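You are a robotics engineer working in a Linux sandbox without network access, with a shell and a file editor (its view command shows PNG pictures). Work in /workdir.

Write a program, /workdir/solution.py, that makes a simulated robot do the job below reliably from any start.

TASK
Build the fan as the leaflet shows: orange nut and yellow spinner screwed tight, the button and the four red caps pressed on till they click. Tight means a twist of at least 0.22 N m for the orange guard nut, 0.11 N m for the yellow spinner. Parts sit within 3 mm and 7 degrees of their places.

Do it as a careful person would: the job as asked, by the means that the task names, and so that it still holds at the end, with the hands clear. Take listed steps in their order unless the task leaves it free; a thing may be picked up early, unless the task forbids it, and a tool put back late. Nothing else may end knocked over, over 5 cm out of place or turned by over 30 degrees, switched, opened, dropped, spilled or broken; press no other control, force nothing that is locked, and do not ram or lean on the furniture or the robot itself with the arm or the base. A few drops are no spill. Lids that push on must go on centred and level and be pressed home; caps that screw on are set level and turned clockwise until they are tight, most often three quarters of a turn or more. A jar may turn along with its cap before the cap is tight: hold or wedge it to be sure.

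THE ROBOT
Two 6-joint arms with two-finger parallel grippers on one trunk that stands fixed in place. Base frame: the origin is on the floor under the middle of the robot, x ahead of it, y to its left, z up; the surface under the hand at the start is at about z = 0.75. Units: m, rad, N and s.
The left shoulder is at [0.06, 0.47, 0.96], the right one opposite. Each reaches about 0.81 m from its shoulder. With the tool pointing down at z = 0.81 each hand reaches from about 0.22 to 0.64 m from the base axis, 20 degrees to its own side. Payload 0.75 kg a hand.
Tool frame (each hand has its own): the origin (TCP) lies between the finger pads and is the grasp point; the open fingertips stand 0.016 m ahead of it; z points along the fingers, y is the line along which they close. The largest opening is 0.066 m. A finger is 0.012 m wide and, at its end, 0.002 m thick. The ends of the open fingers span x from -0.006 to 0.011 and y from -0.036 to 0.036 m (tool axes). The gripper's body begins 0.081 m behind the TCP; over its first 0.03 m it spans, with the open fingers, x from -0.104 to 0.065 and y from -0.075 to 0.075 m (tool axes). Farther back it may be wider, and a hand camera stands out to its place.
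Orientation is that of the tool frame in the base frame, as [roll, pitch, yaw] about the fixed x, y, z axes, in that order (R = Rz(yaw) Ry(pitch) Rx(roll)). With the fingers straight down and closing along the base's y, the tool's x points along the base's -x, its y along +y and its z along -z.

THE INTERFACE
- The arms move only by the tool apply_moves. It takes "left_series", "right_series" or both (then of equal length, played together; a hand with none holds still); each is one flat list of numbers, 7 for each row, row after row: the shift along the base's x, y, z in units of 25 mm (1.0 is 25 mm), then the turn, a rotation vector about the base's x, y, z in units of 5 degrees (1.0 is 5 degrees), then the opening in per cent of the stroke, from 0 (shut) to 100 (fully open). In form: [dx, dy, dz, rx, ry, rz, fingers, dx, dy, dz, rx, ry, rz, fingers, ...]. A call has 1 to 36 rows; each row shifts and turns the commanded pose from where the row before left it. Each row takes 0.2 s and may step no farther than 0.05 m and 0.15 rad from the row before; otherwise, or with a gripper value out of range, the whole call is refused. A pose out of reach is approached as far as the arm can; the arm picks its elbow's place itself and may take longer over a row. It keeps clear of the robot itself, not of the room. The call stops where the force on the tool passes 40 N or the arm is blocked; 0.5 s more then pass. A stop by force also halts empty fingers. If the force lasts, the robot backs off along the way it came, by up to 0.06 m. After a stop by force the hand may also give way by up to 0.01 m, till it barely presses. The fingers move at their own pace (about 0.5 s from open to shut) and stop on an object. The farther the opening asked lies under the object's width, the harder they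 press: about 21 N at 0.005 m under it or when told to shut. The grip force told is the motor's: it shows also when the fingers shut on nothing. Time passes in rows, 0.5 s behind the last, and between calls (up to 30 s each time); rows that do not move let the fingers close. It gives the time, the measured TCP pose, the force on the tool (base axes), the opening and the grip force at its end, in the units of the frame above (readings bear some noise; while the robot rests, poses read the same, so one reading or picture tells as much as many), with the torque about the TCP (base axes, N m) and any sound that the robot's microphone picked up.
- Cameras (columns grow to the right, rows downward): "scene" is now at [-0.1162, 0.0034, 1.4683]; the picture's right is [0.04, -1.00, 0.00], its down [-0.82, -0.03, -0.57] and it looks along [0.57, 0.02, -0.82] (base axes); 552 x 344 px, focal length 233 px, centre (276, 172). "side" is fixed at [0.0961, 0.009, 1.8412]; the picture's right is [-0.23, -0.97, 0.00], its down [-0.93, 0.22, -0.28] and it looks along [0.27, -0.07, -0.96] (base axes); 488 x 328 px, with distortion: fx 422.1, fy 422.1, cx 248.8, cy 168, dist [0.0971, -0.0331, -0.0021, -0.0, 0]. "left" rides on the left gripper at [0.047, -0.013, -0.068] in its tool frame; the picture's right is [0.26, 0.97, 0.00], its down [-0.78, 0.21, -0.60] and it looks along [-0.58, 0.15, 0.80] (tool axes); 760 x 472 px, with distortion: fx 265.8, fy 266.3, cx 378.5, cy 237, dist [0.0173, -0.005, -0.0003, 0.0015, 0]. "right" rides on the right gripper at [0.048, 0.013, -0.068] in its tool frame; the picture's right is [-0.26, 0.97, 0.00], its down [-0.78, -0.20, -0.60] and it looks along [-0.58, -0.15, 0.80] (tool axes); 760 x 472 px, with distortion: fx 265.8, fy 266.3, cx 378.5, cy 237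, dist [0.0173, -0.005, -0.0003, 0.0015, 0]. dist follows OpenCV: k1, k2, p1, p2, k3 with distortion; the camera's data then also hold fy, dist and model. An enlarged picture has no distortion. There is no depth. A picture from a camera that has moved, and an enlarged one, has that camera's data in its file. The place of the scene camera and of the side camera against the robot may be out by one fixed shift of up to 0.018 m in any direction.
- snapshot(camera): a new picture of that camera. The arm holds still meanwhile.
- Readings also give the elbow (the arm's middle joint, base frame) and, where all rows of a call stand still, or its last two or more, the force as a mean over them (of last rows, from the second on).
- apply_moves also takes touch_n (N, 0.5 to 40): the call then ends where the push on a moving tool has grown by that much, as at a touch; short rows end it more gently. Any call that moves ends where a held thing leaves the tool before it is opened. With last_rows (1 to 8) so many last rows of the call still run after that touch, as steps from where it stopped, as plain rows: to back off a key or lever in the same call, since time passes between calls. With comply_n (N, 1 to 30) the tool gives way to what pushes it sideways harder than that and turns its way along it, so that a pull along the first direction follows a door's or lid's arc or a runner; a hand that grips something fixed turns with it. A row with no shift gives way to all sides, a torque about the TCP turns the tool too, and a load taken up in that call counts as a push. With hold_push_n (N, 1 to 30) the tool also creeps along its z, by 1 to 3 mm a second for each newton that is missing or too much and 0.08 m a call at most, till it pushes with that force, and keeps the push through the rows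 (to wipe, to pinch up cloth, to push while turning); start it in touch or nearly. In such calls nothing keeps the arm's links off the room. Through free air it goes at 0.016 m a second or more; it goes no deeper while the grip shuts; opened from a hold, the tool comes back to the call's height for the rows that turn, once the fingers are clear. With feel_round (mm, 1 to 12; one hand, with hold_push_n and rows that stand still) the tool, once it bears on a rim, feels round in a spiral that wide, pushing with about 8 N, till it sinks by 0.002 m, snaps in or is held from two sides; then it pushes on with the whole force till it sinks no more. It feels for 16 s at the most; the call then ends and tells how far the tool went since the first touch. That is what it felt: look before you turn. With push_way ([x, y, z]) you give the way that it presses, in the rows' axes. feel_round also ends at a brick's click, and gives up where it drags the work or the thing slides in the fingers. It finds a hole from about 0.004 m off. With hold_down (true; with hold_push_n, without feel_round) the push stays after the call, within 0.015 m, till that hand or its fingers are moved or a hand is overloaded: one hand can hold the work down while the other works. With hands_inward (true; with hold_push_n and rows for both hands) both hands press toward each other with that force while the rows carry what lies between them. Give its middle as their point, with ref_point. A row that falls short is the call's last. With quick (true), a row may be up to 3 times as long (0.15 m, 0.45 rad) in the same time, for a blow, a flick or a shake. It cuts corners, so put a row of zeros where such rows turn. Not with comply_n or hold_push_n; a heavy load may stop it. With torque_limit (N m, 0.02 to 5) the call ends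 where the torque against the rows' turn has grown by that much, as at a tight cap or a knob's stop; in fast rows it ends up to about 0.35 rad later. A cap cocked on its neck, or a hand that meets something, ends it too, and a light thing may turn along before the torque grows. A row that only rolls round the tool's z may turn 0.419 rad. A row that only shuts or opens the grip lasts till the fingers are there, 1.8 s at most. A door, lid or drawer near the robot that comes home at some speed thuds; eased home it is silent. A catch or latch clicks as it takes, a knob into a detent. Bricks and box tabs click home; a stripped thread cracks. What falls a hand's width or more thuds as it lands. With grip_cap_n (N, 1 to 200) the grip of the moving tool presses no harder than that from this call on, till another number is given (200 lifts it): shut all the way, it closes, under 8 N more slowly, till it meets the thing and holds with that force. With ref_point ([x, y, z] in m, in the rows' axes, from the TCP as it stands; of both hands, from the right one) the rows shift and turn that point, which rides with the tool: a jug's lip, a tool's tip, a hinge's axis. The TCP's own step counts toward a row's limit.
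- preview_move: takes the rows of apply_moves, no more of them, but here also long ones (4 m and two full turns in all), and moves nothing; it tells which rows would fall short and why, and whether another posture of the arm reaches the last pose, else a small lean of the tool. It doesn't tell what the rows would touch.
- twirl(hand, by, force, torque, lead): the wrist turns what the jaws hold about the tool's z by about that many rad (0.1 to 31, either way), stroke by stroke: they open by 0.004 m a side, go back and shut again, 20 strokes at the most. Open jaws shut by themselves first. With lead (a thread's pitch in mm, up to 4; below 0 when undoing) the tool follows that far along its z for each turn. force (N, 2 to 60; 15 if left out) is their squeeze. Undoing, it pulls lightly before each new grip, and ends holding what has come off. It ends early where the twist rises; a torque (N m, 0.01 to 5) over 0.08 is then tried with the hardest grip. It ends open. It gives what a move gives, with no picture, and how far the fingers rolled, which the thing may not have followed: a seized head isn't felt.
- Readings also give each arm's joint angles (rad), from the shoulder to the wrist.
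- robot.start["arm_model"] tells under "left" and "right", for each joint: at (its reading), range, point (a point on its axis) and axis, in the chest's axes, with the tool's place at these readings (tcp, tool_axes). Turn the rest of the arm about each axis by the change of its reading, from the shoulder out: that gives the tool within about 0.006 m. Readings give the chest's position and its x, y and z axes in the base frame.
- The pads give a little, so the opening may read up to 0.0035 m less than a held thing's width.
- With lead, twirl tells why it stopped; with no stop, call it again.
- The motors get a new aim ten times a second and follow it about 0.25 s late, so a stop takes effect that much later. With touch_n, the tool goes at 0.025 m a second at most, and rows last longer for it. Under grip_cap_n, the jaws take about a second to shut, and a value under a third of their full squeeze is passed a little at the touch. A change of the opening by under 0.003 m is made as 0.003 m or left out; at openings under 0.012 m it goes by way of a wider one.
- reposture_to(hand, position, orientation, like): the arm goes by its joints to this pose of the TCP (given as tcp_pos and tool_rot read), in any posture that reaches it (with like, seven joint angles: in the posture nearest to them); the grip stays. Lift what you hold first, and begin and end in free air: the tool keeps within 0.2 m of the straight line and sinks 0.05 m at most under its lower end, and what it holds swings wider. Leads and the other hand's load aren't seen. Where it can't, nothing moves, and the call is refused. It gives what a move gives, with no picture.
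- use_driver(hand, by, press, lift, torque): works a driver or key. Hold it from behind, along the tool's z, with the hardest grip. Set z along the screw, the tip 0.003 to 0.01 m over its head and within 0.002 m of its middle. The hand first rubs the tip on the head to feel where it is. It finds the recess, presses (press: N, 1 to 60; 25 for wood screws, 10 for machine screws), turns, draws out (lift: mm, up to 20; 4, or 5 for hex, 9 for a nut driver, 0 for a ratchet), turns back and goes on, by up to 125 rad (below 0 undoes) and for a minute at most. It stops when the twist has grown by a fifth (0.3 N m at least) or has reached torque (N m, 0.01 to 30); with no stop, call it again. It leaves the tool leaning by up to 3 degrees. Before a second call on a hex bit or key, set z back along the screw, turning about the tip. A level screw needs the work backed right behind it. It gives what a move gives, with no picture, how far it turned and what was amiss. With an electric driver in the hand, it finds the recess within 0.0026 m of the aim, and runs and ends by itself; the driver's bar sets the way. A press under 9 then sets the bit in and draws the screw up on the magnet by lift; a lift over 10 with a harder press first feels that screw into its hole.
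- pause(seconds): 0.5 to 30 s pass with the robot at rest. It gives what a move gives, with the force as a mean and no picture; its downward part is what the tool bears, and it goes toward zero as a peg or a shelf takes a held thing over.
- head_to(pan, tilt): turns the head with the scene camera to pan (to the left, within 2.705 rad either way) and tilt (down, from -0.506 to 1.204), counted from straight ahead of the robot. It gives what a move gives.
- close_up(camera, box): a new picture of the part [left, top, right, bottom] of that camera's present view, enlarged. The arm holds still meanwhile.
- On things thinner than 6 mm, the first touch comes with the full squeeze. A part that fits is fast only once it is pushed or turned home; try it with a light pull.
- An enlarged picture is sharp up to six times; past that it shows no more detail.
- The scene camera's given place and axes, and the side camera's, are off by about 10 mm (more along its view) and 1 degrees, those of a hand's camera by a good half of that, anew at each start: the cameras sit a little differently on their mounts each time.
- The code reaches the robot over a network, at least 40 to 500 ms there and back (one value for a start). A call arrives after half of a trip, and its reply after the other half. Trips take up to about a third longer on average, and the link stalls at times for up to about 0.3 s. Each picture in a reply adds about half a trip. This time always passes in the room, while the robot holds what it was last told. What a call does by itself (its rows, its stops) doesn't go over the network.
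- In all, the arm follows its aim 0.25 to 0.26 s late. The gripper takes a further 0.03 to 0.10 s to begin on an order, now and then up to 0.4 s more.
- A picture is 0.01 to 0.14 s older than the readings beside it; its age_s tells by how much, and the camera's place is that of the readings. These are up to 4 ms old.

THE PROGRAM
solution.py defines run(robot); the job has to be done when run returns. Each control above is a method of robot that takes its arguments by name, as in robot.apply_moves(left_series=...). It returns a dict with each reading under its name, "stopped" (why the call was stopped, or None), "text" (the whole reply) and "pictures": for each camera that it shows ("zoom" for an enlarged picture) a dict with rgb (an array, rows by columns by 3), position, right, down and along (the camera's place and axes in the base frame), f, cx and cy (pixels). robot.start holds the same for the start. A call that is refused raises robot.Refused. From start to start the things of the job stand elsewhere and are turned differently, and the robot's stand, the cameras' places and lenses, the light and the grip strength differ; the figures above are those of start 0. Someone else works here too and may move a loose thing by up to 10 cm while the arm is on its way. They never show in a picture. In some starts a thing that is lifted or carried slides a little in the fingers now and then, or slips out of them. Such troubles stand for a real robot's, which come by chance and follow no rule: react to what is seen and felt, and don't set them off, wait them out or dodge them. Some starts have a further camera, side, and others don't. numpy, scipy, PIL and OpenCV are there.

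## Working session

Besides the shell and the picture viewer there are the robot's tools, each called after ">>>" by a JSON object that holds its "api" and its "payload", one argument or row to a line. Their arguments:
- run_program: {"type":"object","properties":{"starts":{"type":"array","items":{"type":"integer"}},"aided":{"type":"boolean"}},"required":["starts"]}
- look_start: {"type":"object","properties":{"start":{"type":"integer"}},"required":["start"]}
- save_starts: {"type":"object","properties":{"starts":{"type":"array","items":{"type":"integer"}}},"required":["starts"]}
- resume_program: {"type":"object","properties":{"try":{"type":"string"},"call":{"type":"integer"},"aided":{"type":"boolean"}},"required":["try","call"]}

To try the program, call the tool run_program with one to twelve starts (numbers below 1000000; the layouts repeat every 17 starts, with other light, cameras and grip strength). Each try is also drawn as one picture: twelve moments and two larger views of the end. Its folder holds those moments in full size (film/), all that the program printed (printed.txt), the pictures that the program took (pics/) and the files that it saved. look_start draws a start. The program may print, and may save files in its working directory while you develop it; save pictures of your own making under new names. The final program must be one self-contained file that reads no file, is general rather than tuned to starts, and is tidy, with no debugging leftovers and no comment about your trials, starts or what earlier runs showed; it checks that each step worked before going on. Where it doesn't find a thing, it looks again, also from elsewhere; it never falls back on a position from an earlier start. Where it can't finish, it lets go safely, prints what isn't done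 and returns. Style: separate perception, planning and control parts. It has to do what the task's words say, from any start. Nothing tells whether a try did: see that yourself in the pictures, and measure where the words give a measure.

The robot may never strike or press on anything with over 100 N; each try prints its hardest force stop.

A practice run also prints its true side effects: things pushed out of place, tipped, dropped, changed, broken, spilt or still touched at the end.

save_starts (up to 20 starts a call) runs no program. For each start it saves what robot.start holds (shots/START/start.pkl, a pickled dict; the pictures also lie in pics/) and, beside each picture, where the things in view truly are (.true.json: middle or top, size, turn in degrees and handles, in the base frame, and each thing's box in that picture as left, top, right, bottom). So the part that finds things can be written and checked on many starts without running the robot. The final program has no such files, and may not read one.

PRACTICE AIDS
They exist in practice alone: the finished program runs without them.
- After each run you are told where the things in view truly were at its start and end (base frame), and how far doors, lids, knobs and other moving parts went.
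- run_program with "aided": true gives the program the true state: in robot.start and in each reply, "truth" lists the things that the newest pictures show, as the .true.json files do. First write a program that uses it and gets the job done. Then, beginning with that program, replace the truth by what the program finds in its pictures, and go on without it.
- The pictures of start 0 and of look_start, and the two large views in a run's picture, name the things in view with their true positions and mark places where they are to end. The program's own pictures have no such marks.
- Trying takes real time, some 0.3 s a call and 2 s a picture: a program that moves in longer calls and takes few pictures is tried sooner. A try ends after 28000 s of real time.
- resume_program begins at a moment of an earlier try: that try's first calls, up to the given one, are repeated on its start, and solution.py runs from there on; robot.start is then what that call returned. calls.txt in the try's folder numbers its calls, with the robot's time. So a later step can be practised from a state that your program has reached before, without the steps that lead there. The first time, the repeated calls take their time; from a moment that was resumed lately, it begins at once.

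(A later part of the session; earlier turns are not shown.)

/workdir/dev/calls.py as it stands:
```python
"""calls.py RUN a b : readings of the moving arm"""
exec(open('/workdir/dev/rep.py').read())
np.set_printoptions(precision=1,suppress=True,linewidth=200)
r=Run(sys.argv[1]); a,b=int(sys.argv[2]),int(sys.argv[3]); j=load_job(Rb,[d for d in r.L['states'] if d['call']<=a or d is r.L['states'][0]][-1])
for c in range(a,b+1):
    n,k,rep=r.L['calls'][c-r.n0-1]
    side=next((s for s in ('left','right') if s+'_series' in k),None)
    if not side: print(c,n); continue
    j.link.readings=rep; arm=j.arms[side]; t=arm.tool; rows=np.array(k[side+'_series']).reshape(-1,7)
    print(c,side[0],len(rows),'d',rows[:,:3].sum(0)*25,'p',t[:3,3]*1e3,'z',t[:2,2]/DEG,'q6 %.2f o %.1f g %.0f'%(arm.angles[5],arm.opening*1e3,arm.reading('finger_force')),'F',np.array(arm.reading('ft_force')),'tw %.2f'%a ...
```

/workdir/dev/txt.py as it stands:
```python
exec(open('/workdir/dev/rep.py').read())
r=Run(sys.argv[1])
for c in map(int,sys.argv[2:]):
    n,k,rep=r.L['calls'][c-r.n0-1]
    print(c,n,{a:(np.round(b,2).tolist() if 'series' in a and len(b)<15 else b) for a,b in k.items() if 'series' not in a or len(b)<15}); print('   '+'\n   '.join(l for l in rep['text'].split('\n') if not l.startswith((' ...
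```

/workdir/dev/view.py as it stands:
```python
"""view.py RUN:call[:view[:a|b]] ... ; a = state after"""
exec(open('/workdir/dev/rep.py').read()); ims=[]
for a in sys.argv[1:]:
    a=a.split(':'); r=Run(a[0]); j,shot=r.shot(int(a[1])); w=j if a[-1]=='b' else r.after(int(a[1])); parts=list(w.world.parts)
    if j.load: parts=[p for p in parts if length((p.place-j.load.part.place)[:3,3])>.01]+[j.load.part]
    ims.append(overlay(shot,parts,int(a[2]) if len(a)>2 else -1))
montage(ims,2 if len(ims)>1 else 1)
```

```bash
cd /workdir; python dev/calls.py 060_start18 264 282 | cut -c1-250; python dev/txt.py 060_start18 271 278 | cut -c1-700; python dev/view.py 060_start18:266 060_start18:274 060_start18:302 060_start18:378
```

```text
264 r 1 d [-0.8  0.4  0. ] p [439.   65.5 904.3] z [18.7 19. ] q6 -2.91 o 45.4 g 28 F [ 1.  -0.7  1.7] tw -0.00   
265 snapshot
266 close_up
267 r 1 d [-0.5 -0.1 -4. ] p [437.4  65.7 897. ] z [18.5 19.2] q6 -2.91 o 45.4 g 28 F [2.8 5.4 2.3] tw 0.01   
268 r 1 d [ 0.7  0.1 -1.2] p [437.3  65.9 896.6] z [18.5 19.2] q6 -2.91 o 45.4 g 28 F [0.  1.1 2.4] tw 0.03   
269 r 1 d [ 0.7 -0.1 -1.2] p [437.7  66.2 896.4] z [18.6 19.3] q6 -2.91 o 45.4 g 29 F [0.3 0.6 1.9] tw -0.00   
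270 r 1 d [ 0.3 -0.4 -1.2] p [437.9  65.4 894. ] z [18.7 19.1] q6 -2.91 o 45.4 g 28 F [3.  4.1 2.8] tw 0.05   
271 r 2 d [0. 0. 0.] p [427.8  64.3 882.7] z [19.4 20.9] q6 -2.89 o 45.4 g 28 F [-3.4 -1.8  2.9] tw 0.09 {'hold_push_n': 4.0, 'feel_round': 4.0}  
272 reposture_to
273 snapshot
274 close_up
275 r 2 d [ 0.3  0.7 27. ] p [423.4  60.7 882.9] z [18.2 19.5] q6 -2.91 o 45.4 g 28 F [ -2.4  -3.6 -11.9] tw -0.00   
276 r 5 d [ 2.2 -1.4 65.9] p [424.8  62.3 917.2] z [17.8 18.7] q6 -2.92 o 45.4 g 29 F [  8.   14.7 -18.4] tw 0.04   
277 r 5 d [11.8 -4.6 54.4] p [438.2  65.  969.2] z [19.6 20.7] q6 -2.93 o 45.4 g 28 F [  9.4  16.  -16.8] tw 0.04   
278 r 4 d [ -0.9   5.5 -35. ] p [436.2  61.  950.4] z [18.5 18.9] q6 -2.92 o 45.4 g 28 F [-11.9 -17.1 -11.9] tw 0.00   ): the force on the tool passed 
279 reposture_to
280 r 3 d [-0.6 -0.3 13.7] p [432.7  55.9 945.4] z [17.2 17. ] q6 -2.93 o 45.4 g 28 F [-11.1 -16.3 -12.4] tw -0.05   
281 r 4 d [-3.4 -6.  45.9] p [430.2  54.3 982.3] z [17.1 17.4] q6 -2.94 o 45.4 g 28 F [ -5.8  -8.6 -14.8] tw 0.01   
282 r 36 d [ 49.1 -87.6 -30. ] p [476.6 -27.8 978. ] z [ 5. 20.] q6 -0.47 o 45.4 g 28 F [14.4 14.1  2.2] tw 0.08   
271 apply_moves {'right_series': [0.0, 0.0, 0.0, 0.0, 0.0, 0.0, 0.0, 0.0, 0.0, 0.0, 0.0, 0.0, 0.0, 0.0], 'hold_push_n': 4.0, 'push_way': [-0.0, -0.0, -1.0], 'feel_round': 4.0}
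   time_s: 466.9
   left_tcp_pos: [0.2816, 0.5039, 1.0416]
   left_tool_rot: [3.108, -0.009, 3.102]
   left_ft_force: [0.6, -0.1, 0.0]
   left_mean force: [0.97, 0.01, 0.01]
   left_torque: [0.01, -0.02, -0.03]
   left_opening: 0.0314
   left_finger_force: 0.1
   left_joint angles: [-0.12, -0.445, 0.0, 2.066, -0.035, 1.524, -0.161]
   left_elbow: [-0.0151, 0.4611, 1.256]
   right_tcp_pos: [0.4237, 0.0735, 0.8857]
   right_tool_rot: [-3.115, -0.558, 0.738]
   right_ft_force: [-3.4, -1.8, 2.9]
   right_mean force: [0.72, 1.24, 6.26]
   right_torque: [0.07, -0.22, 0.04]
   right_opening: 0.0454
   right_finger_force: 27.7
   right_joint angles: [1.018, 0.81, 0.0, 0.991, -0.171, 0.798, -2.786]
   right_elbow: [0.196, -0.25, 1.1241]
   right joints allow a turn about the tool's z of: [5.76, -0.175]
   the right tool went since the first touch: [-0.0101, -0.0008, 0.0]
278 apply_moves {}
   time_s: 475.0
   left_tcp_pos: [0.2812, 0.5039, 1.0416]
   left_tool_rot: [3.108, -0.007, 3.102]
   left_ft_force: [0.5, -0.2, 0.7]
   left_torque: [-0.01, 0.01, -0.03]
   left_opening: 0.0314
   left_finger_force: 0.1
   left_joint angles: [-0.122, -0.445, 0.0, 2.066, -0.035, 1.524, -0.161]
   left_elbow: [-0.0151, 0.4611, 1.256]
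   right_tcp_pos: [0.4341, 0.0693, 0.9533]
   right_tool_rot: [-3.129, -0.522, 0.71]
   right_ft_force: [-11.9, -17.1, -11.9]
   right_torque: [-0.06, -0.04, -0.04]
   right_opening: 0.0454
   right_finger_force: 28.2
   right_joint angles: [1.005, 0.819, 0.0, 0.735, -0.15, 1.086, -2.815]
   right_elbow: [0.1989, -0.2511, 1.1211]
   right joints allow a turn about the tool's z of: [5.76, -0.175]
   stops so far: 1, the hardest at 40 N
   stopped in row 2 (right hand): the force on the tool passed its limit at 40 N (the readings are from after the stop); the commanded pose is now the measured one
```

View /workdir/tmp/m.png

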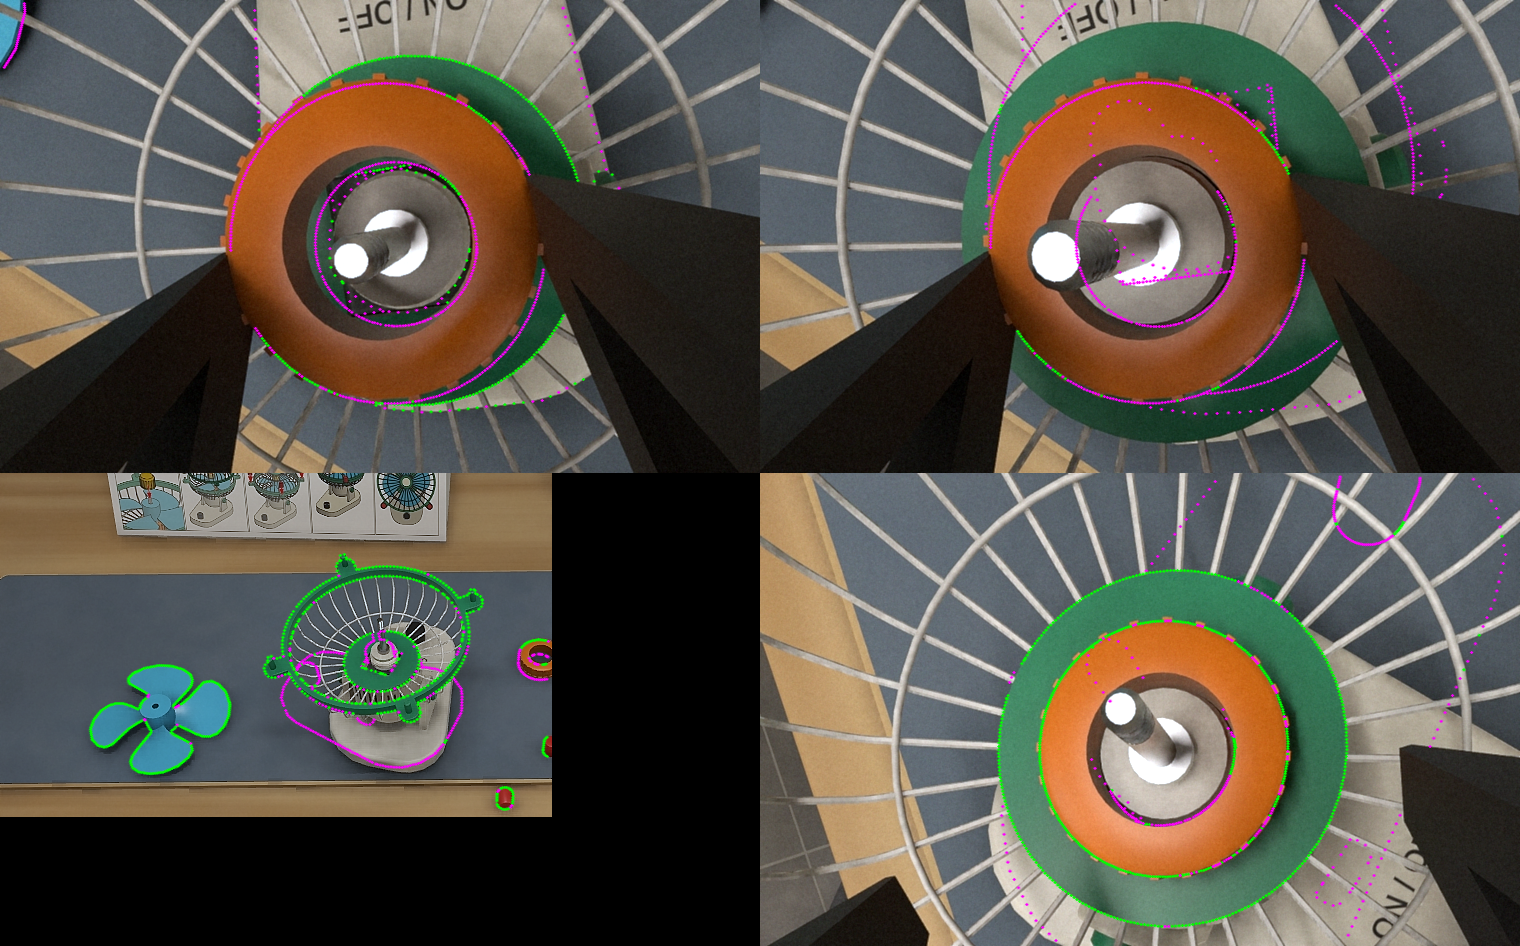

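```bash
cd /workdir; cat src/f_track.py src/d_world.py
```

```text
# ======================================================================================
# Perception: finding the parts and the fan
# ======================================================================================

LEAST_SCORE = {FOOT: 0.35, REAR: 0.2, FRONT: 0.13, GUARDS: 0.13, PROPELLER: 0.45, NUT: 0.22, SPINNER: 0.35,
               BUTTON: 0.25, CAP: 0.35}
LEAST_SHARE = 0.4
LEVEL = np.array([0.4, 0.4, 5]) * DEG       # how far a part that stands on the board may be turned from a guess


def lying_pose(kind):
    """A part on its side over the origin, its top towards x."""
    return pose([-kind.height / 2, 0, kind.radius], rot_y(np.pi / 2))


def middle_of(kind, place):
    return apply(place, kind.height / 2 * UP)


def is_near(kind, place, other, turn):
    """Whether two poses of a part are the same, but for the errors of measuring and for this much of a turn."""
    turned = length(difference(place, other)[3:]) if kind.period else angle_between(place[:3, 2], other[:3, 2])
    return length(middle_of(kind, place) - middle_of(kind, other)) < 10 * MM and turned < turn


def settled(kind, place):
    """Where a part ends up on the board once it is let go at a pose just over it."""
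    if tilt_of(place) < 1:
        return lifted(righted(place), BOARD_TOP - place[2, 3])
    return pose(np.r_[middle_of(kind, place)[:2], BOARD_TOP], rot_z(heading(place[:3, 2]))) @ lying_pose(kind)


def end_for_end(kind, place):
    return place @ pose(kind.height * UP, rot_y(np.pi))


def stances(kind, point, world):
    """The ways in which a small part may rest over a point, likeliest first, as (pose, doubt of the turn) pairs."""
    beyond, doubt = world.beyond_board(point), 6 * MM
    if beyond < doubt:
        yield pose(np.r_[point[:2], BOARD_TOP]), LEVEL * [1, 1, 0.01]
    if beyond > kind.radius - doubt:
        yield pose(np.r_[point[:2], TABLE_TOP]), LEVEL * [1, 1, 0.01]
    if -doubt < beyond < kind.radius + doubt:
        outwards = unit([world.beyond_board(point + 1e-3 * axis) - beyond for axis in np.eye(3)])
        slope = np.arcsin((BOARD_TOP - TABLE_TOP) / (1.4 * kind.radius))
        leaning = pose(rotation=rot(np.cross(UP, outwards) * slope))
        middle = np.r_[point[:2], TABLE_TOP + kind.radius * np.sin(slope) + kind.height / 2 * np.cos(slope)]
        yield shifted(leaning, middle - middle_of(kind, leaning)), np.array([10, 10, 0.05]) * DEG
    for yaw in np.arange(12) * 30 * DEG:
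        yield pose(np.r_[point[:2], world.floor(point)], rot_z(yaw)) @ lying_pose(kind), np.array([2, 2, 15]) * DEG


def settle_small(shot, kind, point, world, others):
    """Fits a small part that was seen over a point, whichever way it rests."""
    best = None
    for rank, (guess, turn) in enumerate(stances(kind, point, world)):
        fit = measure(shot, kind, guess, others, np.array([5, 5, 1]) * MM, turn, 5 * MM)
        fit.share -= 0.04 * (tilt_of(guess) > 1)
        if best is None or fit.share > best.share + 0.02:
            best = fit
        if best.share > 0.93 and rank == 0:
            break
    return best


def hole_contrast(shot, kind, place, height):
    """How much the middle of one end of a knob stands out from the ring around it. A bright one may be a gleam."""
    rings = [np.c_[circle(radius, 16), np.full(16, height)] for radius in (1 * MM, 2.2 * MM, 5 * MM, 6 * MM)]
    rgb = shot.colours(apply(place, np.array(rings)))[0]
    darker = np.log(np.median(rgb[2:].sum(-1)) + 20) - np.log(rgb[:2].sum(-1) + 20)
    return float(np.maximum(darker, -0.4 * darker).mean())


def right_way_round(shot, kind, place):
    """Turns a knob's pose end for end if the end that faces the camera shows that it is the other one."""
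    facing_share = unit(shot.camera[:3, 3] - middle_of(kind, place)) @ place[:3, 2]
    if kind is NUT or abs(facing_share) < 0.3:
        return place
    top_shows = facing_share > 0
    holed = hole_contrast(shot, kind, place, kind.height * top_shows) > 0.2
    return end_for_end(kind, place) if holed == top_shows else place


def fit_candidate(shot, kind, place, world, others):
    """Fits a part at a place that a search has turned up."""
    if kind in SMALL:
        return settle_small(shot, kind, place[:3, 3], world, others)
    astride = world.beyond_board(place[:3, 3]) > -kind.radius and kind is not FOOT
    shift, turn = np.array([5, 5, 3 if astride else 1]) * MM, 4 * DEG if astride else LEVEL
    return measure(shot, kind, place, others, shift, turn, 7 * MM)


def refit(shot, world, part):
    """The best fit for a loose part that should be near its known place; None if nothing like it shows there."""
    kind, others = part.kind, world.without(part).parts
    point = middle_of(kind, part.place)
    floor = np.r_[point[:2], world.floor(point)]
    yaws = heading(part.place[:3, 0]) + np.arange(-3, 4) * 4 * DEG if kind.period else None
    found = [place for score, place in search(shot, kind, floor, (0.025, 0.025), yaws) if score > LEAST_SCORE[kind]]
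    if kind in SMALL:
        found = sorted(found, key=lambda place: length(place[:2, 3] - point[:2])) + [pose(floor)]
    fits = [fit_candidate(shot, kind, place, world, others) for place in found[:1] if not world.is_astray(part)]
    if not fits or fits[0].share < 0.9:
        fits.append(measure(shot, kind, part.place, others, 4 * MM, 5 * DEG, 6 * MM))
        fits[-1].share -= 0.05
    best = max(fits, key=lambda fit: fit.share)
    return best if best.share > LEAST_SHARE + 0.15 * (kind in SMALL) else None


def refind(shot, world, part):
    """The present pose of a loose part, turned like its known one where it looks the same; None if it is gone."""
    fit, kind = refit(shot, world, part), part.kind
    if fit is None or kind not in SMALL:
        return fit and fit.place
    place = fit.place if fit.place[:3, 2] @ part.place[:3, 2] > -0.7 else end_for_end(kind, fit.place)
    if not part.inspected or not is_near(kind, place, part.place, 30 * DEG):
        place = right_way_round(shot, kind, place)
    return pose(place[:3, 3], rot_between(part.place[:3, 2], place[:3, 2]) @ part.place[:3, :3])


def still_there(shot, world, part):
    fit = measure(shot, part.kind, part.place, world.without(part).parts, 1.5 * MM, 1 * DEG, 4 * MM)
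    return fit.share > (0.7 if part.kind in SMALL else 0.35 if part.kind is FRONT else 0.5)


def accounted_for(shot, kind, place, parts):
    """Whether what was found at a place lies within one of these parts, or in line with one as the camera sees it."""
    eye, point = shot.camera[:3, 3], middle_of(kind, place)
    for part in parts:
        middle = middle_of(part.kind, part.place)
        if part.kind is not FOOT and length(middle - point) < 0.7 * max(part.kind.radius, kind.radius) + 6 * MM:
            return True
        if part.kind.paint == kind.paint and length(np.cross(middle - eye, unit(point - eye))) < part.kind.radius + 5 * MM:
            return True
    ray = apply(inverse(shot.camera), point)
    return bool(first_hits(ray[None] / ray[2], shot.bodies(parts))[0][0] < ray[2]) and kind in SMALL


def missing_kinds(world):
    return [kind for kind in (REAR, PROPELLER, FRONT, NUT, SPINNER, CAP, BUTTON)
            for _ in range(sum(s.kind is kind for s in world.steps_left) - sum(p.kind is kind for p in world.loose))]


def is_other_guard(shot, world, kind, fit):
    """Whether a fit of one guard is rather a view of the other one."""
    other = {REAR: FRONT, FRONT: REAR}.get(kind)
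    rival = other and refit(shot, world, Part(other, settled(other, fit.place)))
    return bool(rival) and rival.share > fit.share + 0.05


def find_missing(shot, world, kinds, least=0.5):
    """Adds to the world whichever of its missing parts of these kinds the shot shows."""
    for kind in kinds:
        for score, place in search(shot, kind, world.board[:3, 3], BOARD_HALF + [0.07, 0.14]):
            if kind not in missing_kinds(world) or score < LEAST_SCORE[kind]:
                break
            if not accounted_for(shot, kind, place, world.parts):
                fit = fit_candidate(shot, kind, place, world, world.parts)
                if fit.share > (0.3 if kind is FRONT else least) and not is_other_guard(shot, world, kind, fit):
                    world.loose.append(Part(kind, fit.place))


def as_one(parts):
    """Parts as one kind, in the frame of the first."""
    frame = inverse(parts[0].place)
    return Kind("group", joined(*((part.kind.mesh, frame @ part.place) for part in parts)), parts[0].kind.paint)


def lug_turn(shot, place, others):
    """The turn about its axis that brings the rear guard's lugs to where a shot shows them."""
    angles = np.arange(720) * 0.5 * DEG
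    points = apply(place, np.array([[radius * MM * level(a) + 41 * MM * UP for a in angles] for radius in (96, 99, 102)]))
    rgb, seen = shot.colours(points)
    rays = apply(inverse(shot.camera), points).reshape(-1, 3)
    bodies = shot.bodies([Part(DRUM, place), *others])
    seen &= np.isinf(first_hits(rays / rays[:, 2:], bodies)[0]).reshape(seen.shape)
    votes = (np.minimum(3 * likeness(rgb, GREEN) + likeness(rgb, RED) - 1, 1) * seen).sum(0)
    turns = angles[:180] - np.pi / 4
    off_lug = np.abs((angles - turns[:, None]) % (np.pi / 2) - PIN_ANGLES[0])
    return turns[np.argmax(shortfall(off_lug, 7 * DEG) @ votes - 15 * np.abs(turns))]


def track_fan(shot, world, within, load=()):
    """Brings the fan's pose up to date, which may be this far off. Tells whether the fan was found."""
    anchor = world.on_fan(REAR) or world.foot
    kind = GUARDS if world.on_fan(FRONT) else anchor.kind
    others = [part for part in (*world.parts, *load) if part is not anchor and (kind, part.kind) != (GUARDS, FRONT)]
    guess = righted(anchor.place)
    guess[2, 3] = BOARD_TOP + (anchor.kind is REAR) * STEPS[1].home[2, 3]
    shift, turn, reach, least = np.array([3, 3, 1]) * MM, LEVEL, 3 * MM, LEAST_SHARE
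    if within > 5 * MM:
        turns = min(kind.period / 2, 12 * within)
        found = search(shot, kind, guess[:3, 3], (within, within), heading(guess[:3, 0]) + np.arange(-turns, turns, 0.06))
        if not found or found[0][0] < 0.5 * LEAST_SCORE[kind]:
            return False
        guess, reach = found[0][1], 6 * MM
        moved = guess @ inverse(anchor.place)
        others = [Part(part.kind, moved @ part.place) if part in world.fan else part for part in others]
    elif any(part.kind in (REAR, FRONT) for part in load):
        shift, turn, reach, least = np.array([1, 1, 0.7]) * MM, 0.5 * DEG, 2 * MM, 0.25
    shape = as_one([anchor, world.on_fan(FRONT)]) if kind is GUARDS else kind
    fit = measure(shot, shape, guess, others, shift, turn, reach)
    yaw = lug_turn(shot, fit.place, [*world.loose, *load]) if anchor.kind is REAR else 0
    if abs(yaw) > 1 * DEG:
        turned = fit.place @ pose(rotation=rot_z(yaw))
        others = [Part(part.kind, turned @ inverse(guess) @ part.place) if part.kind is CAP and part in world.fan else part
                  for part in others]
        fit = max(fit, measure(shot, shape, turned, others, shift, turn, reach), key=lambda fit: fit.share)
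    if fit.share < least or fit.share * fit.count < 16:
        return False
    world.move_fan(fit.place @ inverse(anchor.place))
    return True


def locate_fan(shot, world, load=()):
    """Tracks the fan in ever wider bounds, in case it has been moved."""
    return any(track_fan(shot, world, within, load) for within in (4 * MM, 25 * MM, 125 * MM))


def seated_pose(shot, world, step, guess):
    """The pose of a part that has been let go over its seat; None if it does not show there."""
    play = 0.6 if step.kind in SMALL else 2
    shift, turn, best = np.array([play, play, 4]) * MM, np.array([2, 2, 3]) * DEG, None
    for yaw in np.arange(0, 90, 6) * DEG if step.kind is PROPELLER else [0.0]:
        fit = measure(shot, step.kind, guess @ pose(rotation=rot_z(yaw)), world.parts, shift, turn, 4 * MM)
        best = fit if best is None or fit.share > best.share else best
        if best.share > 0.8:
            break
    return best.place if best.share > LEAST_SHARE else None


def is_seated(step, error):
    """Whether a part with this pose in the frame of its home is on its seat, though perhaps not yet fastened."""
    tilt, turn = (7 * DEG, np.inf) if step.kind in SMALL or step.kind is PROPELLER else (2.2 * DEG, 4 * DEG)
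    return (length(error[:2, 3]) < 3.5 * MM and error[2, 3] < step.rest + 3.5 * MM and tilt_of(error) < tilt
            and abs(heading(error[:3, 0])) < turn)


def held_pose(shot, kind, held, others):
    """A held part's pose in the tool frame; None if it does not show. It may have drooped, slid or tipped there."""
    shift, turn = np.array([3, 0.4, 3]) * MM, np.array([1, 5, 2]) * DEG
    if kind is REAR:
        shift, turn = np.array([5, 2, 8]) * MM, np.array([6, 6, 3]) * DEG
    tipped = [pose(PAD, rot_y(angle)) @ pose(-PAD) @ held for angle in (-20 * DEG, 20 * DEG) if kind in SMALL]
    best = None
    for guess, scale, handicap in [(held, 1, 0), (held, 3, 0.03)] + [(guess, 1.5, 0.1) for guess in tipped]:
        fit = measure(shot, kind, shot.tool @ guess, others, scale * shift, scale * turn, scale * 4 * MM, shot.tool[:3, :3])
        best = fit if best is None or fit.share > best.share + handicap else best
        if best.share > 0.85:
            break
    return inverse(shot.tool) @ best.place if best.share > LEAST_SHARE else None

# ======================================================================================
# The leaflet's steps, and what is known of the work place
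# ======================================================================================


@dataclass(eq=False)
class Step:
    """One part to be fitted. The heights are those of its underside above its home."""
    kind: Kind
    home: np.ndarray        # its pose in the foot's frame
    over: float             # where it is clear of everything below it
    entry: float            # where it meets what it goes on
    rest: float = 0.0       # where it comes to rest unless it is pressed or screwed on
    push: float = 4.0       # the force to set it on with
    twist: float = 0.0      # the torque to tighten it with, with a margin over what the task asks
    clicks: bool = False


STEPS = [Step(BUTTON, pose(PEG + 2 * MM * UP), 8 * MM, 8 * MM, 3 * MM, 14, clicks=True),
         Step(REAR, pose(95 * MM * UP), 61 * MM, 17.5 * MM),
         Step(NUT, pose(98.1 * MM * UP), 57.9 * MM, 14.4 * MM, 5.4 * MM, twist=0.38),
         Step(PROPELLER, pose(117 * MM * UP), 39 * MM, 39 * MM),
         Step(SPINNER, pose(145 * MM * UP), 11 * MM, 11 * MM, 5.5 * MM, twist=0.24),
         Step(FRONT, pose(137.1 * MM * UP), 30 * MM, 12.7 * MM),
         *(Step(CAP, lifted(on_pin_circle(angle), 141 * MM), 8.8 * MM, 8.8 * MM, 3 * MM, 10, clicks=True)
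           for angle in PIN_ANGLES)]


@dataclass(eq=False)
class Part:
    kind: Kind
    place: np.ndarray
    inspected: bool = False     # whether a hand's camera has seen how it rests


@dataclass
class World:
    board: np.ndarray
    foot: Part
    loose: list                                     # the parts that lie about; one in a hand is not among them
    fitted: dict = field(default_factory=dict)      # the part on the fan for each step, in the order of fitting

    @property
    def fan(self):
        return [self.foot, *self.fitted.values()]

    @property
    def parts(self):
        return self.fan + self.loose

    @property
    def steps_left(self):
        return [step for step in STEPS if step not in self.fitted]

    def on_fan(self, kind):
        return next((part for part in self.fan if part.kind is kind), None)

    def steps_for(self, kind):
        """The steps that a part may be used for: the one whose turn it is, else all that are left of its kind."""
        left = self.steps_left
        return left[:1] if left[0].kind is kind else [step for step in left if step.kind is kind]

    def seat(self, step):
        """A step's home in the base frame. The rear guard has play, so what goes on its pins is reckoned from it."""
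        if step.kind in (FRONT, CAP):
            return self.on_fan(REAR).place @ inverse(STEPS[1].home) @ step.home
        return self.foot.place @ step.home

    def cloud(self):
        return np.vstack([apply(part.place, part.kind.cloud) for part in self.parts])

    def forget(self, part):
        self.loose = [other for other in self.loose if other is not part]

    def fit(self, part, step):
        self.forget(part)
        self.fitted[step] = part

    def centre_under_guard(self):
        """Reckons the foot from the rear guard on it, which shows far better."""
        guard = self.on_fan(REAR)
        place = guard.place
        self.move_fan(place @ inverse(self.seat(STEPS[1])))
        guard.place = place

    def move_fan(self, motion):
        for part in self.fan:
            part.place = squared(motion @ part.place)

    def beyond_board(self, points):
        """How far points lie outside the board's edge; negative on the board."""
        return (np.abs(apply(inverse(self.board), points)[..., :2]) - BOARD_HALF).max(-1)

    def floor(self, points):
        return np.where(self.beyond_board(points) < 0, BOARD_TOP, TABLE_TOP)

    def is_astray(self, part):
        """Whether a loose part rests on another one."""
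        leans = part.kind not in SMALL and tilt_of(part.place) > 8 * DEG
        return leans or apply(part.place, part.kind.mesh.points)[:, 2].min() > BOARD_TOP + 5 * MM

    def copy(self):
        return World(self.board, replace(self.foot), [replace(part) for part in self.loose],
                     {step: replace(part) for step, part in self.fitted.items()})

    def without(self, *parts):
        return World(self.board, self.foot, [part for part in self.loose if part not in parts], self.fitted)

    def up_to(self, step):
        """The world without a fitted step's part."""
        return World(self.board, self.foot, self.loose, {s: part for s, part in self.fitted.items() if s is not step})

    def before(self, step, foot_place):
        """The world as it will be when a step's turn has come, with the foot at a given place."""
        earlier = STEPS[:STEPS.index(step)]
        loose = [part for part in self.loose if part.kind is step.kind or all(part.kind is not s.kind for s in earlier)]
        return World(self.board, Part(FOOT, foot_place), loose, {s: Part(s.kind, foot_place @ s.home) for s in earlier})
```

```bash
cd /workdir; cat src/f_search.py src/f_unseated.py src/c_shapes.py
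```

```text
# ======================================================================================
# Perception: searching pictures for parts
# ======================================================================================

CELL = 2.5 * MM             # the grid on which pictures are laid out as seen from above


@dataclass
class Shot:
    """Views taken from one place, the finer ones last."""
    views: list
    camera: np.ndarray      # the camera's pose in the base frame
    tool: np.ndarray        # the pose of the hand that carries the camera
    fingers: list           # that hand's (mesh, pose in the camera) bodies

    def colours(self, points):
        """The colours at a two-dimensional array of points, and whether each point is in sight."""
        points = apply(inverse(self.camera), points)
        rgb, seen = np.zeros(points.shape, np.float32), np.zeros(points.shape[:2], bool)
        for view in self.views:
            pixels = view.project(points)
            inside = view.inside(pixels) & (points[..., 2] > 0)
            rgb[inside], seen = view.colours(pixels)[inside], seen | inside
        if self.fingers:
            rays = np.ones((*points[::3, ::3].shape[:2], 3))
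            rays[..., :2] = points[::3, ::3, :2] / np.maximum(points[::3, ::3, 2:], 1e-4)
            hidden = np.isfinite(first_hits(rays.reshape(-1, 3), self.fingers)[0]).reshape(rays.shape[:2])
            seen &= np.kron(hidden, np.ones((3, 3)))[:seen.shape[0], :seen.shape[1]] == 0
        return rgb, seen

    def bodies(self, parts):
        """What may hide a thing: the fingers and these parts."""
        return self.fingers + [(part.kind.mesh, inverse(self.camera) @ part.place) for part in parts]


def level_grid(centre, half, cell=CELL):
    """A level grid of points around a centre; rows run along y and columns along x."""
    x, y = (cell * np.arange(-int(h / cell), int(h / cell) + 1) for h in half)
    return np.stack([*np.meshgrid(x, y), np.zeros((len(y), len(x)))], -1) + centre


def balanced(wanted, unwanted, strictness=1):
    return (wanted / wanted.sum() - strictness * unwanted / unwanted.sum()).astype(np.float32)


@functools.cache
def stencil_of(kind):
    """A part from above as (height, weights) layers: positive on its paint and negative around it."""
    mesh, middle = kind.mesh, int(kind.radius / CELL) + 6
    top = np.full((2 * middle + 1,) * 2, -1.0, np.float32)
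    fine = cv2.resize(top, None, fx=5, fy=5)
    for face in np.argsort(mesh.centres[:, 2]):
        if mesh.normals[face, 2] > 0.3:
            corners = (mesh.points[mesh.faces[face], :2] / CELL + middle) * 5 + 2
            height = mesh.centres[face, 2] if mesh.paints[face] == kind.paint else -1.0
            cv2.fillPoly(fine, [np.round(corners).astype(np.int32)], height)
    top = fine[2::5, 2::5]
    near, far = (cv2.dilate(top, cv2.getStructuringElement(cv2.MORPH_ELLIPSE, (size, size))) for size in (5, 11))
    weights = balanced(top >= 0, (near < 0) & (far >= 0), 2 if kind.paint == DARK else 1)
    heights = np.where(top >= 0, top, far)
    layers = np.where(weights != 0, np.floor(heights / (30 * MM)), -1)
    return [(float(np.median(heights[layers == k])), weights * (layers == k)) for k in np.unique(layers) if k >= 0]


def best_places(shot, stencil, paint, yaws, centre, half, cell=CELL):
    """Where a stencil matches a shot best, as (score, pose) pairs with the best first."""
    border = len(stencil[0][1]) // 2
    grid = level_grid(centre, np.add(half, (border + 0.5) * cell), cell)
    maps = []
    for height, _ in stencil:
        rgb, seen = shot.colours(grid + height * UP)
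        if paint == DARK and seen.any():
            rgb *= max(1.0, MAT_COLOUR.max() / (np.median(rgb[seen].max(-1)) + 1))
        maps.append((likeness(rgb, paint) * seen).astype(np.float32))
    scores = []
    for yaw in yaws:
        turn = cv2.getRotationMatrix2D((border, border), -yaw / DEG, 1)
        scores.append(sum(cv2.matchTemplate(picture, cv2.warpAffine(weights, turn, weights.shape), cv2.TM_CCORR)
                          for picture, (_, weights) in zip(maps, stencil)))
    best, which = np.max(scores, 0), np.argmax(scores, 0)
    rows, columns = np.nonzero((best == cv2.dilate(best, np.ones((7, 7)))) & (best > 0.1))
    found = [(float(best[r, c]), pose(grid[r + border, c + border], rot_z(yaws[which[r, c]])))
             for r, c in zip(rows, columns)]
    return sorted(found, key=lambda pair: -pair[0])


def search(shot, kind, centre, half, yaws=None):
    """The places in a level rectangle where an upright part seems to stand."""
    if yaws is None:
        yaws = np.arange(0, kind.period, 8 * MM / kind.radius) if kind.period else [0.0]
    return best_places(shot, stencil_of(kind), kind.paint, yaws, centre, half)


def find_board(shot):
    """The board's pose: a rectangle with no bare wood in it and bare wood all round it."""
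    cell, band = 5 * MM, 30 * MM
    outside = (np.abs(level_grid(np.zeros(3), [BOARD_HALF[1] + 3 * band] * 2, cell)[..., :2]) - BOARD_HALF).max(-1)
    weights = balanced((outside > 0) & (outside < band), (outside <= 0) & (outside > -band))
    found = best_places(shot, [(0.0, weights)], WOOD, np.arange(-16, 16.5) * DEG, WORK_PLACE, (0.2, 0.3), cell)
    return found[0][1] if found and found[0][0] > 0.3 else None


def white_balance(shot, centre, half, parts=()):
    """The gains that give the bare mat in a level rectangle its true colour."""
    grid = level_grid(centre, half, 2 * CELL)
    rgb, bare = shot.colours(grid)
    for part in parts:
        bare &= np.linalg.norm(grid[..., :2] - part.place[:2, 3], axis=-1) > part.kind.radius + 20 * MM
    return MAT_COLOUR / np.median(rgb[bare], 0) if bare.sum() > 100 else np.ones(3)


def measure_with(shot, kind, guess, others, cover, reach):
    """Fits a part near a guess that has this covariance. All is in the base frame."""
    near = [part for part in others if length((part.place - guess)[:3, 3]) < part.kind.radius + kind.radius + 0.12]
    prior = Fit(guess, cover, 0.0, 0).moved(inverse(shot.camera))
    return fit_shape(shot.views, kind.mesh, prior.place, prior.cover, shot.bodies(near), reach).moved(shot.camera)


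def measure(shot, kind, guess, others, shift, turn, reach=4 * MM, axes=np.eye(3)):
    """Fits a part near a guess that is good to a shift and a turn in these axes."""
    return measure_with(shot, kind, guess, others, spread(shift, turn, axes), reach)

# ======================================================================================
# Perception: finding a part that has fallen onto something
# ======================================================================================

VOXEL = 5 * MM


def paint_votes(shot, paint, points, parts):
    """How much each of an array of points shows a paint that these known parts do not account for."""
    view, flat = shot.views[0], points.reshape(-1, points.shape[-2], 3)
    known = np.zeros(view.rgb.shape[:2], np.uint8)
    for part in parts:
        mesh = part.kind.mesh
        quads = apply(inverse(shot.camera) @ part.place, mesh.points)[mesh.faces[mesh.paints == paint]]
        for quad in view.project(quads[quads[..., 2].min(1) > 0.02]):
            cv2.fillConvexPoly(known, np.round(quad).astype(np.int32), 1)
    pixels = view.project(apply(inverse(shot.camera), flat)).astype(np.float32)
    known = cv2.remap(cv2.dilate(known, np.ones((3, 3))), pixels, None, cv2.INTER_NEAREST)
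    rgb, seen = shot.colours(flat)
    return (likeness(rgb, paint) * seen * (known == 0)).reshape(points.shape[:-1])


def attitudes(kind, steepest, spacing):
    """Rotations, about evenly spaced, that lean a part by up to an angle."""
    leans = [level(way) * lean for lean in np.arange(0, steepest + 1e-6, spacing)
             for way in np.linspace(0, 2 * np.pi, max(1, round(2 * np.pi * np.sin(lean) / spacing)), endpoint=False)]
    return [rot(lean) @ rot_z(yaw) for lean in leans for yaw in np.arange(0, kind.period or 0.1, 15 * DEG)]


def stray_places(shots, world, kind, centre):
    """Poses, likeliest first, at which several shots agree on a part somewhere over the table."""
    half = np.array([0.3, 0.6]) if kind in SMALL else np.full(2, 0.2 + kind.radius / 2)
    layer = level_grid(np.r_[centre[:2], TABLE_TOP], half, VOXEL)
    points = layer + np.arange(56)[:, None, None, None] * VOXEL * UP
    votes = sum(paint_votes(shot, kind.paint, points, world.parts) for shot in shots)
    votes *= apply(inverse(world.board), layer)[..., 0] < BOARD_HALF[0] + 0.03
    spectrum, cloud, found = fft.rfftn(votes.astype(np.float32)), cloud_of(kind.mesh), []
    for rotation in [np.eye(3)] if kind in SMALL else attitudes(kind, 60 * DEG, 12 * DEG):
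        shape = np.zeros(votes.shape, np.float32)
        np.add.at(shape, tuple(np.round(cloud @ rotation.T / VOXEL).astype(int).T[::-1]), 1 / len(cloud))
        scores = fft.irfftn(spectrum * fft.rfftn(shape).conj(), votes.shape)
        for _ in range(3 if kind in SMALL else 1):
            best = np.unravel_index(np.argmax(scores), scores.shape)
            found.append((float(scores[best]), pose(points[best], rotation)))
            scores[tuple(slice(max(0, k - 8), k + 9) for k in best)] = 0
    return [place for score, place in sorted(found, key=lambda pair: -pair[0]) if score > 0.6]


def all_ways_round(kind, middle):
    return [pose(middle - kind.height / 2 * turn[:, 2], turn) for turn in attitudes(kind, 90 * DEG, 30 * DEG)]


def fit_stray(shots, world, kind, guesses):
    """The pose near one of several guesses that all shots bear out best; None if none of them shows the part."""
    best, best_share = None, 0.35 if kind is FRONT else 0.5
    for place in guesses:
        cover, fits = spread(5 * MM, 15 * DEG), []
        for reach, shot in itertools.product((8 * MM, 3 * MM), shots):
            fit = measure_with(shot, kind, place, world.parts, cover, reach)
            if fit.count > 20:
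                place, cover = fit.place, fit.cover + spread(1.5 * MM, 2 * DEG)
            fits.append(fit)
        shares = sorted(fit.share for fit in fits[len(shots):] if fit.count > 20)
        if len(shares) > 1 and np.mean(shares[-3:]) > best_share:
            best, best_share = place, np.mean(shares[-3:])
    if best is not None and kind in SMALL:
        for shot in shots:
            best = right_way_round(shot, kind, best)
    return best
# Every part's own frame has its origin in the middle of its underside and z up its axis.
# The foot's origin lies under the shaft, with x towards the toe.
PIN_ANGLES = np.pi / 4 + np.arange(4) * np.pi / 2
PIN_CIRCLE = 99 * MM
PEG = np.array([100, 0, 20]) * MM
PAD = np.array([3.6, 0, 11]) * MM       # the middle between the finger pads, in the tool frame
TABLE_TOP, BOARD_TOP = 0.750, 0.757
BOARD_HALF = np.array([0.155, 0.4])
WORK_PLACE = np.array([0.5, 0.0, BOARD_TOP])        # the middle of the space ahead that both arms reach


def on_pin_circle(angle):
    return pose(level(angle) * PIN_CIRCLE, rot_z(angle))


def shaft_mesh():
    """The threaded boss and the shaft on top of the motor."""
    return Mesh(lathe([(13.5, 97.3), (13.5, 112.5), (5.9, 112.5), (5.9, 117), (2.95, 117), (2.95, 155), (2, 156),
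                       (0, 156)], [CREAM] * 2 + [STEEL] * 5, 24))


def foot_mesh():
    plate = np.array([(125.1, 0), (124.7, 17.9), (119.5, 31.4), (109.3, 41.4), (96.1, 46.4), (40.1, 55.3), (-8, 62.6),
                      (-21.6, 61.2), (-37.2, 55.8), (-51.7, 44.3), (-61.7, 28.2), (-65.2, 12.8), (-65.7, 0),
                      (-65.6, -29.8), (-57.6, -49.5), (-40.5, -62.2), (-22.1, -64.4), (-8.1, -62.2), (40, -54.4),
                      (96, -45.8), (109.2, -41.2), (119.5, -31.3), (124.6, -17.9)])
    inset = plate + 1.5 * unit(np.roll(plate, -1, 0) - np.roll(plate, 1, 0))[:, ::-1] * [-1, 1]
    key = square(14.8, 8)[1::2]
    lofts = [prism([(inset, 2.2), (plate, 5.2), (plate, 18.2), (inset, 20.7)], CREAM),
             lathe([(0, 30), (28, 30), (36.1, 42), (36.1, 93), (34.1, 95), (0, 95)], CREAM),
             prism([(key, 95), (key, 97.3)], DARK),
             *shaft_mesh().lofts,
             lathe([(2.9, 20), (2.9, 29.3), (2.3, 29.9), (0, 29.9)], DARK, 16, pose(PEG * [1, 1, 0]))]
    bracket = np.vstack([circle(15.7, 16)[:9], [(-19, -43), (19, -43)]])
    for angle in (0, np.pi):
        place = pose(63 * MM * UP, rot_z(angle) @ rot([np.pi / 2, 0, 0]))
        lofts.append(prism([(bracket, 37.5), (bracket, 43.6)], CREAM, place))
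        lofts.append(lathe([(8.75, 43.6), (8.75, 49.4), (7.2, 50.9), (0, 50.9)], GREEN, 24, place))
    return Mesh(*lofts)


def rear_guard_mesh():
    hole, hub = square(15.55, 48), circle(37.05, 48)
    lug = np.vstack([np.roll(circle(8.9, 24), 6, 0)[:13], [(-13, 8.9), (-13, -8.9)]])
    lofts = [lathe(ring(82.95, 88, 33.8, 42.1), GREEN, 96),
             loft([(hole, 0), (hub, 0), (hub, 3.1), (hole, 3.1), (hole, 0)], GREEN)]
    for angle in PIN_ANGLES:
        lofts.append(prism([(lug, 37.4), (lug, 42)], GREEN, on_pin_circle(angle)))
        lofts.append(lathe([(2.95, 42), (2.95, 54.2), (2.35, 54.8), (0, 54.8)], GREEN, 16, on_pin_circle(angle)))
    return Mesh(*lofts)


def front_guard_mesh():
    bridge = np.array([(-14, -6.1), (-6, -6.1), (-6, 6.1), (-14, 6.1)])
    lofts = [lathe(ring(83.05, 88, 0, 6), GREEN, 96),
             lathe([(0, 41), (20, 41), (20, 53.5), (18, 55.8), (13.1, 55.8), (0, 56)], [GREEN] * 4 + [CREAM])]
    for angle in PIN_ANGLES:
        lofts.append(lathe(ring(3.65, 9, 0, 3.9), GREEN, 24, on_pin_circle(angle)))
        lofts.append(prism([(bridge, 0), (bridge, 3.9)], GREEN, on_pin_circle(angle)))
    return Mesh(*lofts)


def propeller_mesh():
    blade = np.array([(13.4, -5.3, 5.7), (39.9, -17.9, 4.1), (47.5, -20.6, 3.9), (55, -20.7, 4), (62.3, -16.9, 4.7),
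                      (68.2, -8.3, 6), (71.3, 4.5, 7.8), (70.4, 18.4, 9.8), (63.9, 32.9, 12.1), (54.4, 42.1, 14.2),
                      (46.4, 44.8, 15.4), (39, 42, 16.6), (27.5, 21.3, 15.7), (21.1, 13.4, 15), (11.3, 4.8, 14.4)])
    sections = [(blade[:, :2], blade[:, 2] - 0.6), (blade[:, :2], blade[:, 2])]
    return Mesh(lathe(ring(3.35, 16.1, 0, 28), BLUE),
                *(prism(sections, BLUE, pose(rotation=rot_z(k * np.pi / 2))) for k in range(4)))


def knob_mesh(radius, shoulder, crown, height, paint):
    """A round cap with a bevelled top and a blind hole underneath; the crown is (radius, height)."""
    return Mesh(lathe([(0, 1), (3.3, 1), (3.3, 0), (radius, 0), (radius, shoulder), crown, (0, height)],
                      [HIDDEN] * 2 + [paint] * 4))


def finger_mesh(opening):
    """Both fingers in the tool frame. Only their slim ends are modelled closely enough to be fitted."""
    sections = [(-70, -24, 26, 9, 52), (-38, -21, 24, 5, 46), (-24, -16, 16.4, 3.9, 19.7), (16, -1.4, 8.6, -0.1, 1.6)]
    lofts = []
    for side in (1, -1):
        outlines = [((np.array([(x1, y0), (x1, y1), (x0, y1), (x0, y0)]) + [0, opening / MM / 2]) * [1, side], z)
                    for z, x0, x1, y0, y1 in sections]
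        lofts.append(prism([(outline[::side], z) for outline, z in outlines], [HIDDEN] * 3 + [FINGER] * 2))
    return Mesh(*lofts)


def cloud_of(*meshes, spacing=4 * MM):
    """Points spread over the surfaces of meshes."""
    points = []
    for quad in (mesh.points[face] for mesh in meshes for face in mesh.faces):
        sides = np.linalg.norm(quad - np.roll(quad, 1, 0), axis=1)
        u, v = (np.linspace(0, 1, int(span / spacing) + 2)[:, None] for span in (sides[1::2].max(), sides[::2].max()))
        near, far = quad[0] + u * (quad[1] - quad[0]), quad[3] + u * (quad[2] - quad[3])
        points.append((near + v[:, None] * (far - near)).reshape(-1, 3))
    points = np.vstack(points)
    return points[np.unique(np.floor(points / spacing), axis=0, return_index=True)[1]]


class Kind:
    """One kind of part. The cage is the profile of a guard's wires, which are too thin to be fitted."""

    def __init__(self, name, mesh, paint, period=0.0, cage=None):
        self.name, self.mesh, self.paint, self.cage = name, mesh, paint, cage
        self.period = period        # the turn about its axis after which it looks the same; 0 for round parts
        self.radius = np.linalg.norm(mesh.points[:, :2], axis=1).max()
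        self.height = mesh.points[:, 2].max()

    def cloud(self):
        return cloud_of(self.mesh, *([Mesh(lathe(self.cage, HIDDEN))] if self.cage else []))


FOOT = Kind("foot", foot_mesh(), CREAM, 2 * np.pi)
REAR = Kind("rear guard", rear_guard_mesh(), GREEN, np.pi / 2, [(37, 2), (62, 4), (76, 11), (84, 22), (86, 34)])
FRONT = Kind("front guard", front_guard_mesh(), GREEN, np.pi / 2, [(86, 6), (84, 18), (76, 30), (60, 39), (20, 43)])
PROPELLER = Kind("propeller", propeller_mesh(), BLUE, np.pi / 2)
NUT = Kind("nut", Mesh(lathe([(14, 0), (23.85, 0), (23.85, 13.2), (22.5, 14.1), (14, 14.1), (14, 0)], ORANGE, 48)),
           ORANGE)
SPINNER = Kind("spinner", knob_mesh(13.47, 16.2, (10.75, 19.7), 21, YELLOW), YELLOW)
BUTTON = Kind("button", knob_mesh(10.95, 14.7, (10.2, 16.5), 17, DARK), DARK)
CAP = Kind("cap", knob_mesh(7.98, 15.85, (7.25, 17.45), 18, RED), RED)

GUARDS = Kind("guards", joined((REAR.mesh, pose()), (FRONT.mesh, pose(42.1 * MM * UP))), GREEN, np.pi / 2)
DRUM = Kind("guards without lugs",
            Mesh(lathe([(0, 0), (62, 0), (88, 33.8), (88, 48.1), (20, 60), (20, 98), (0, 98)], HIDDEN, 48)), GREEN)
SMALL = (NUT, SPINNER, BUTTON, CAP)
```

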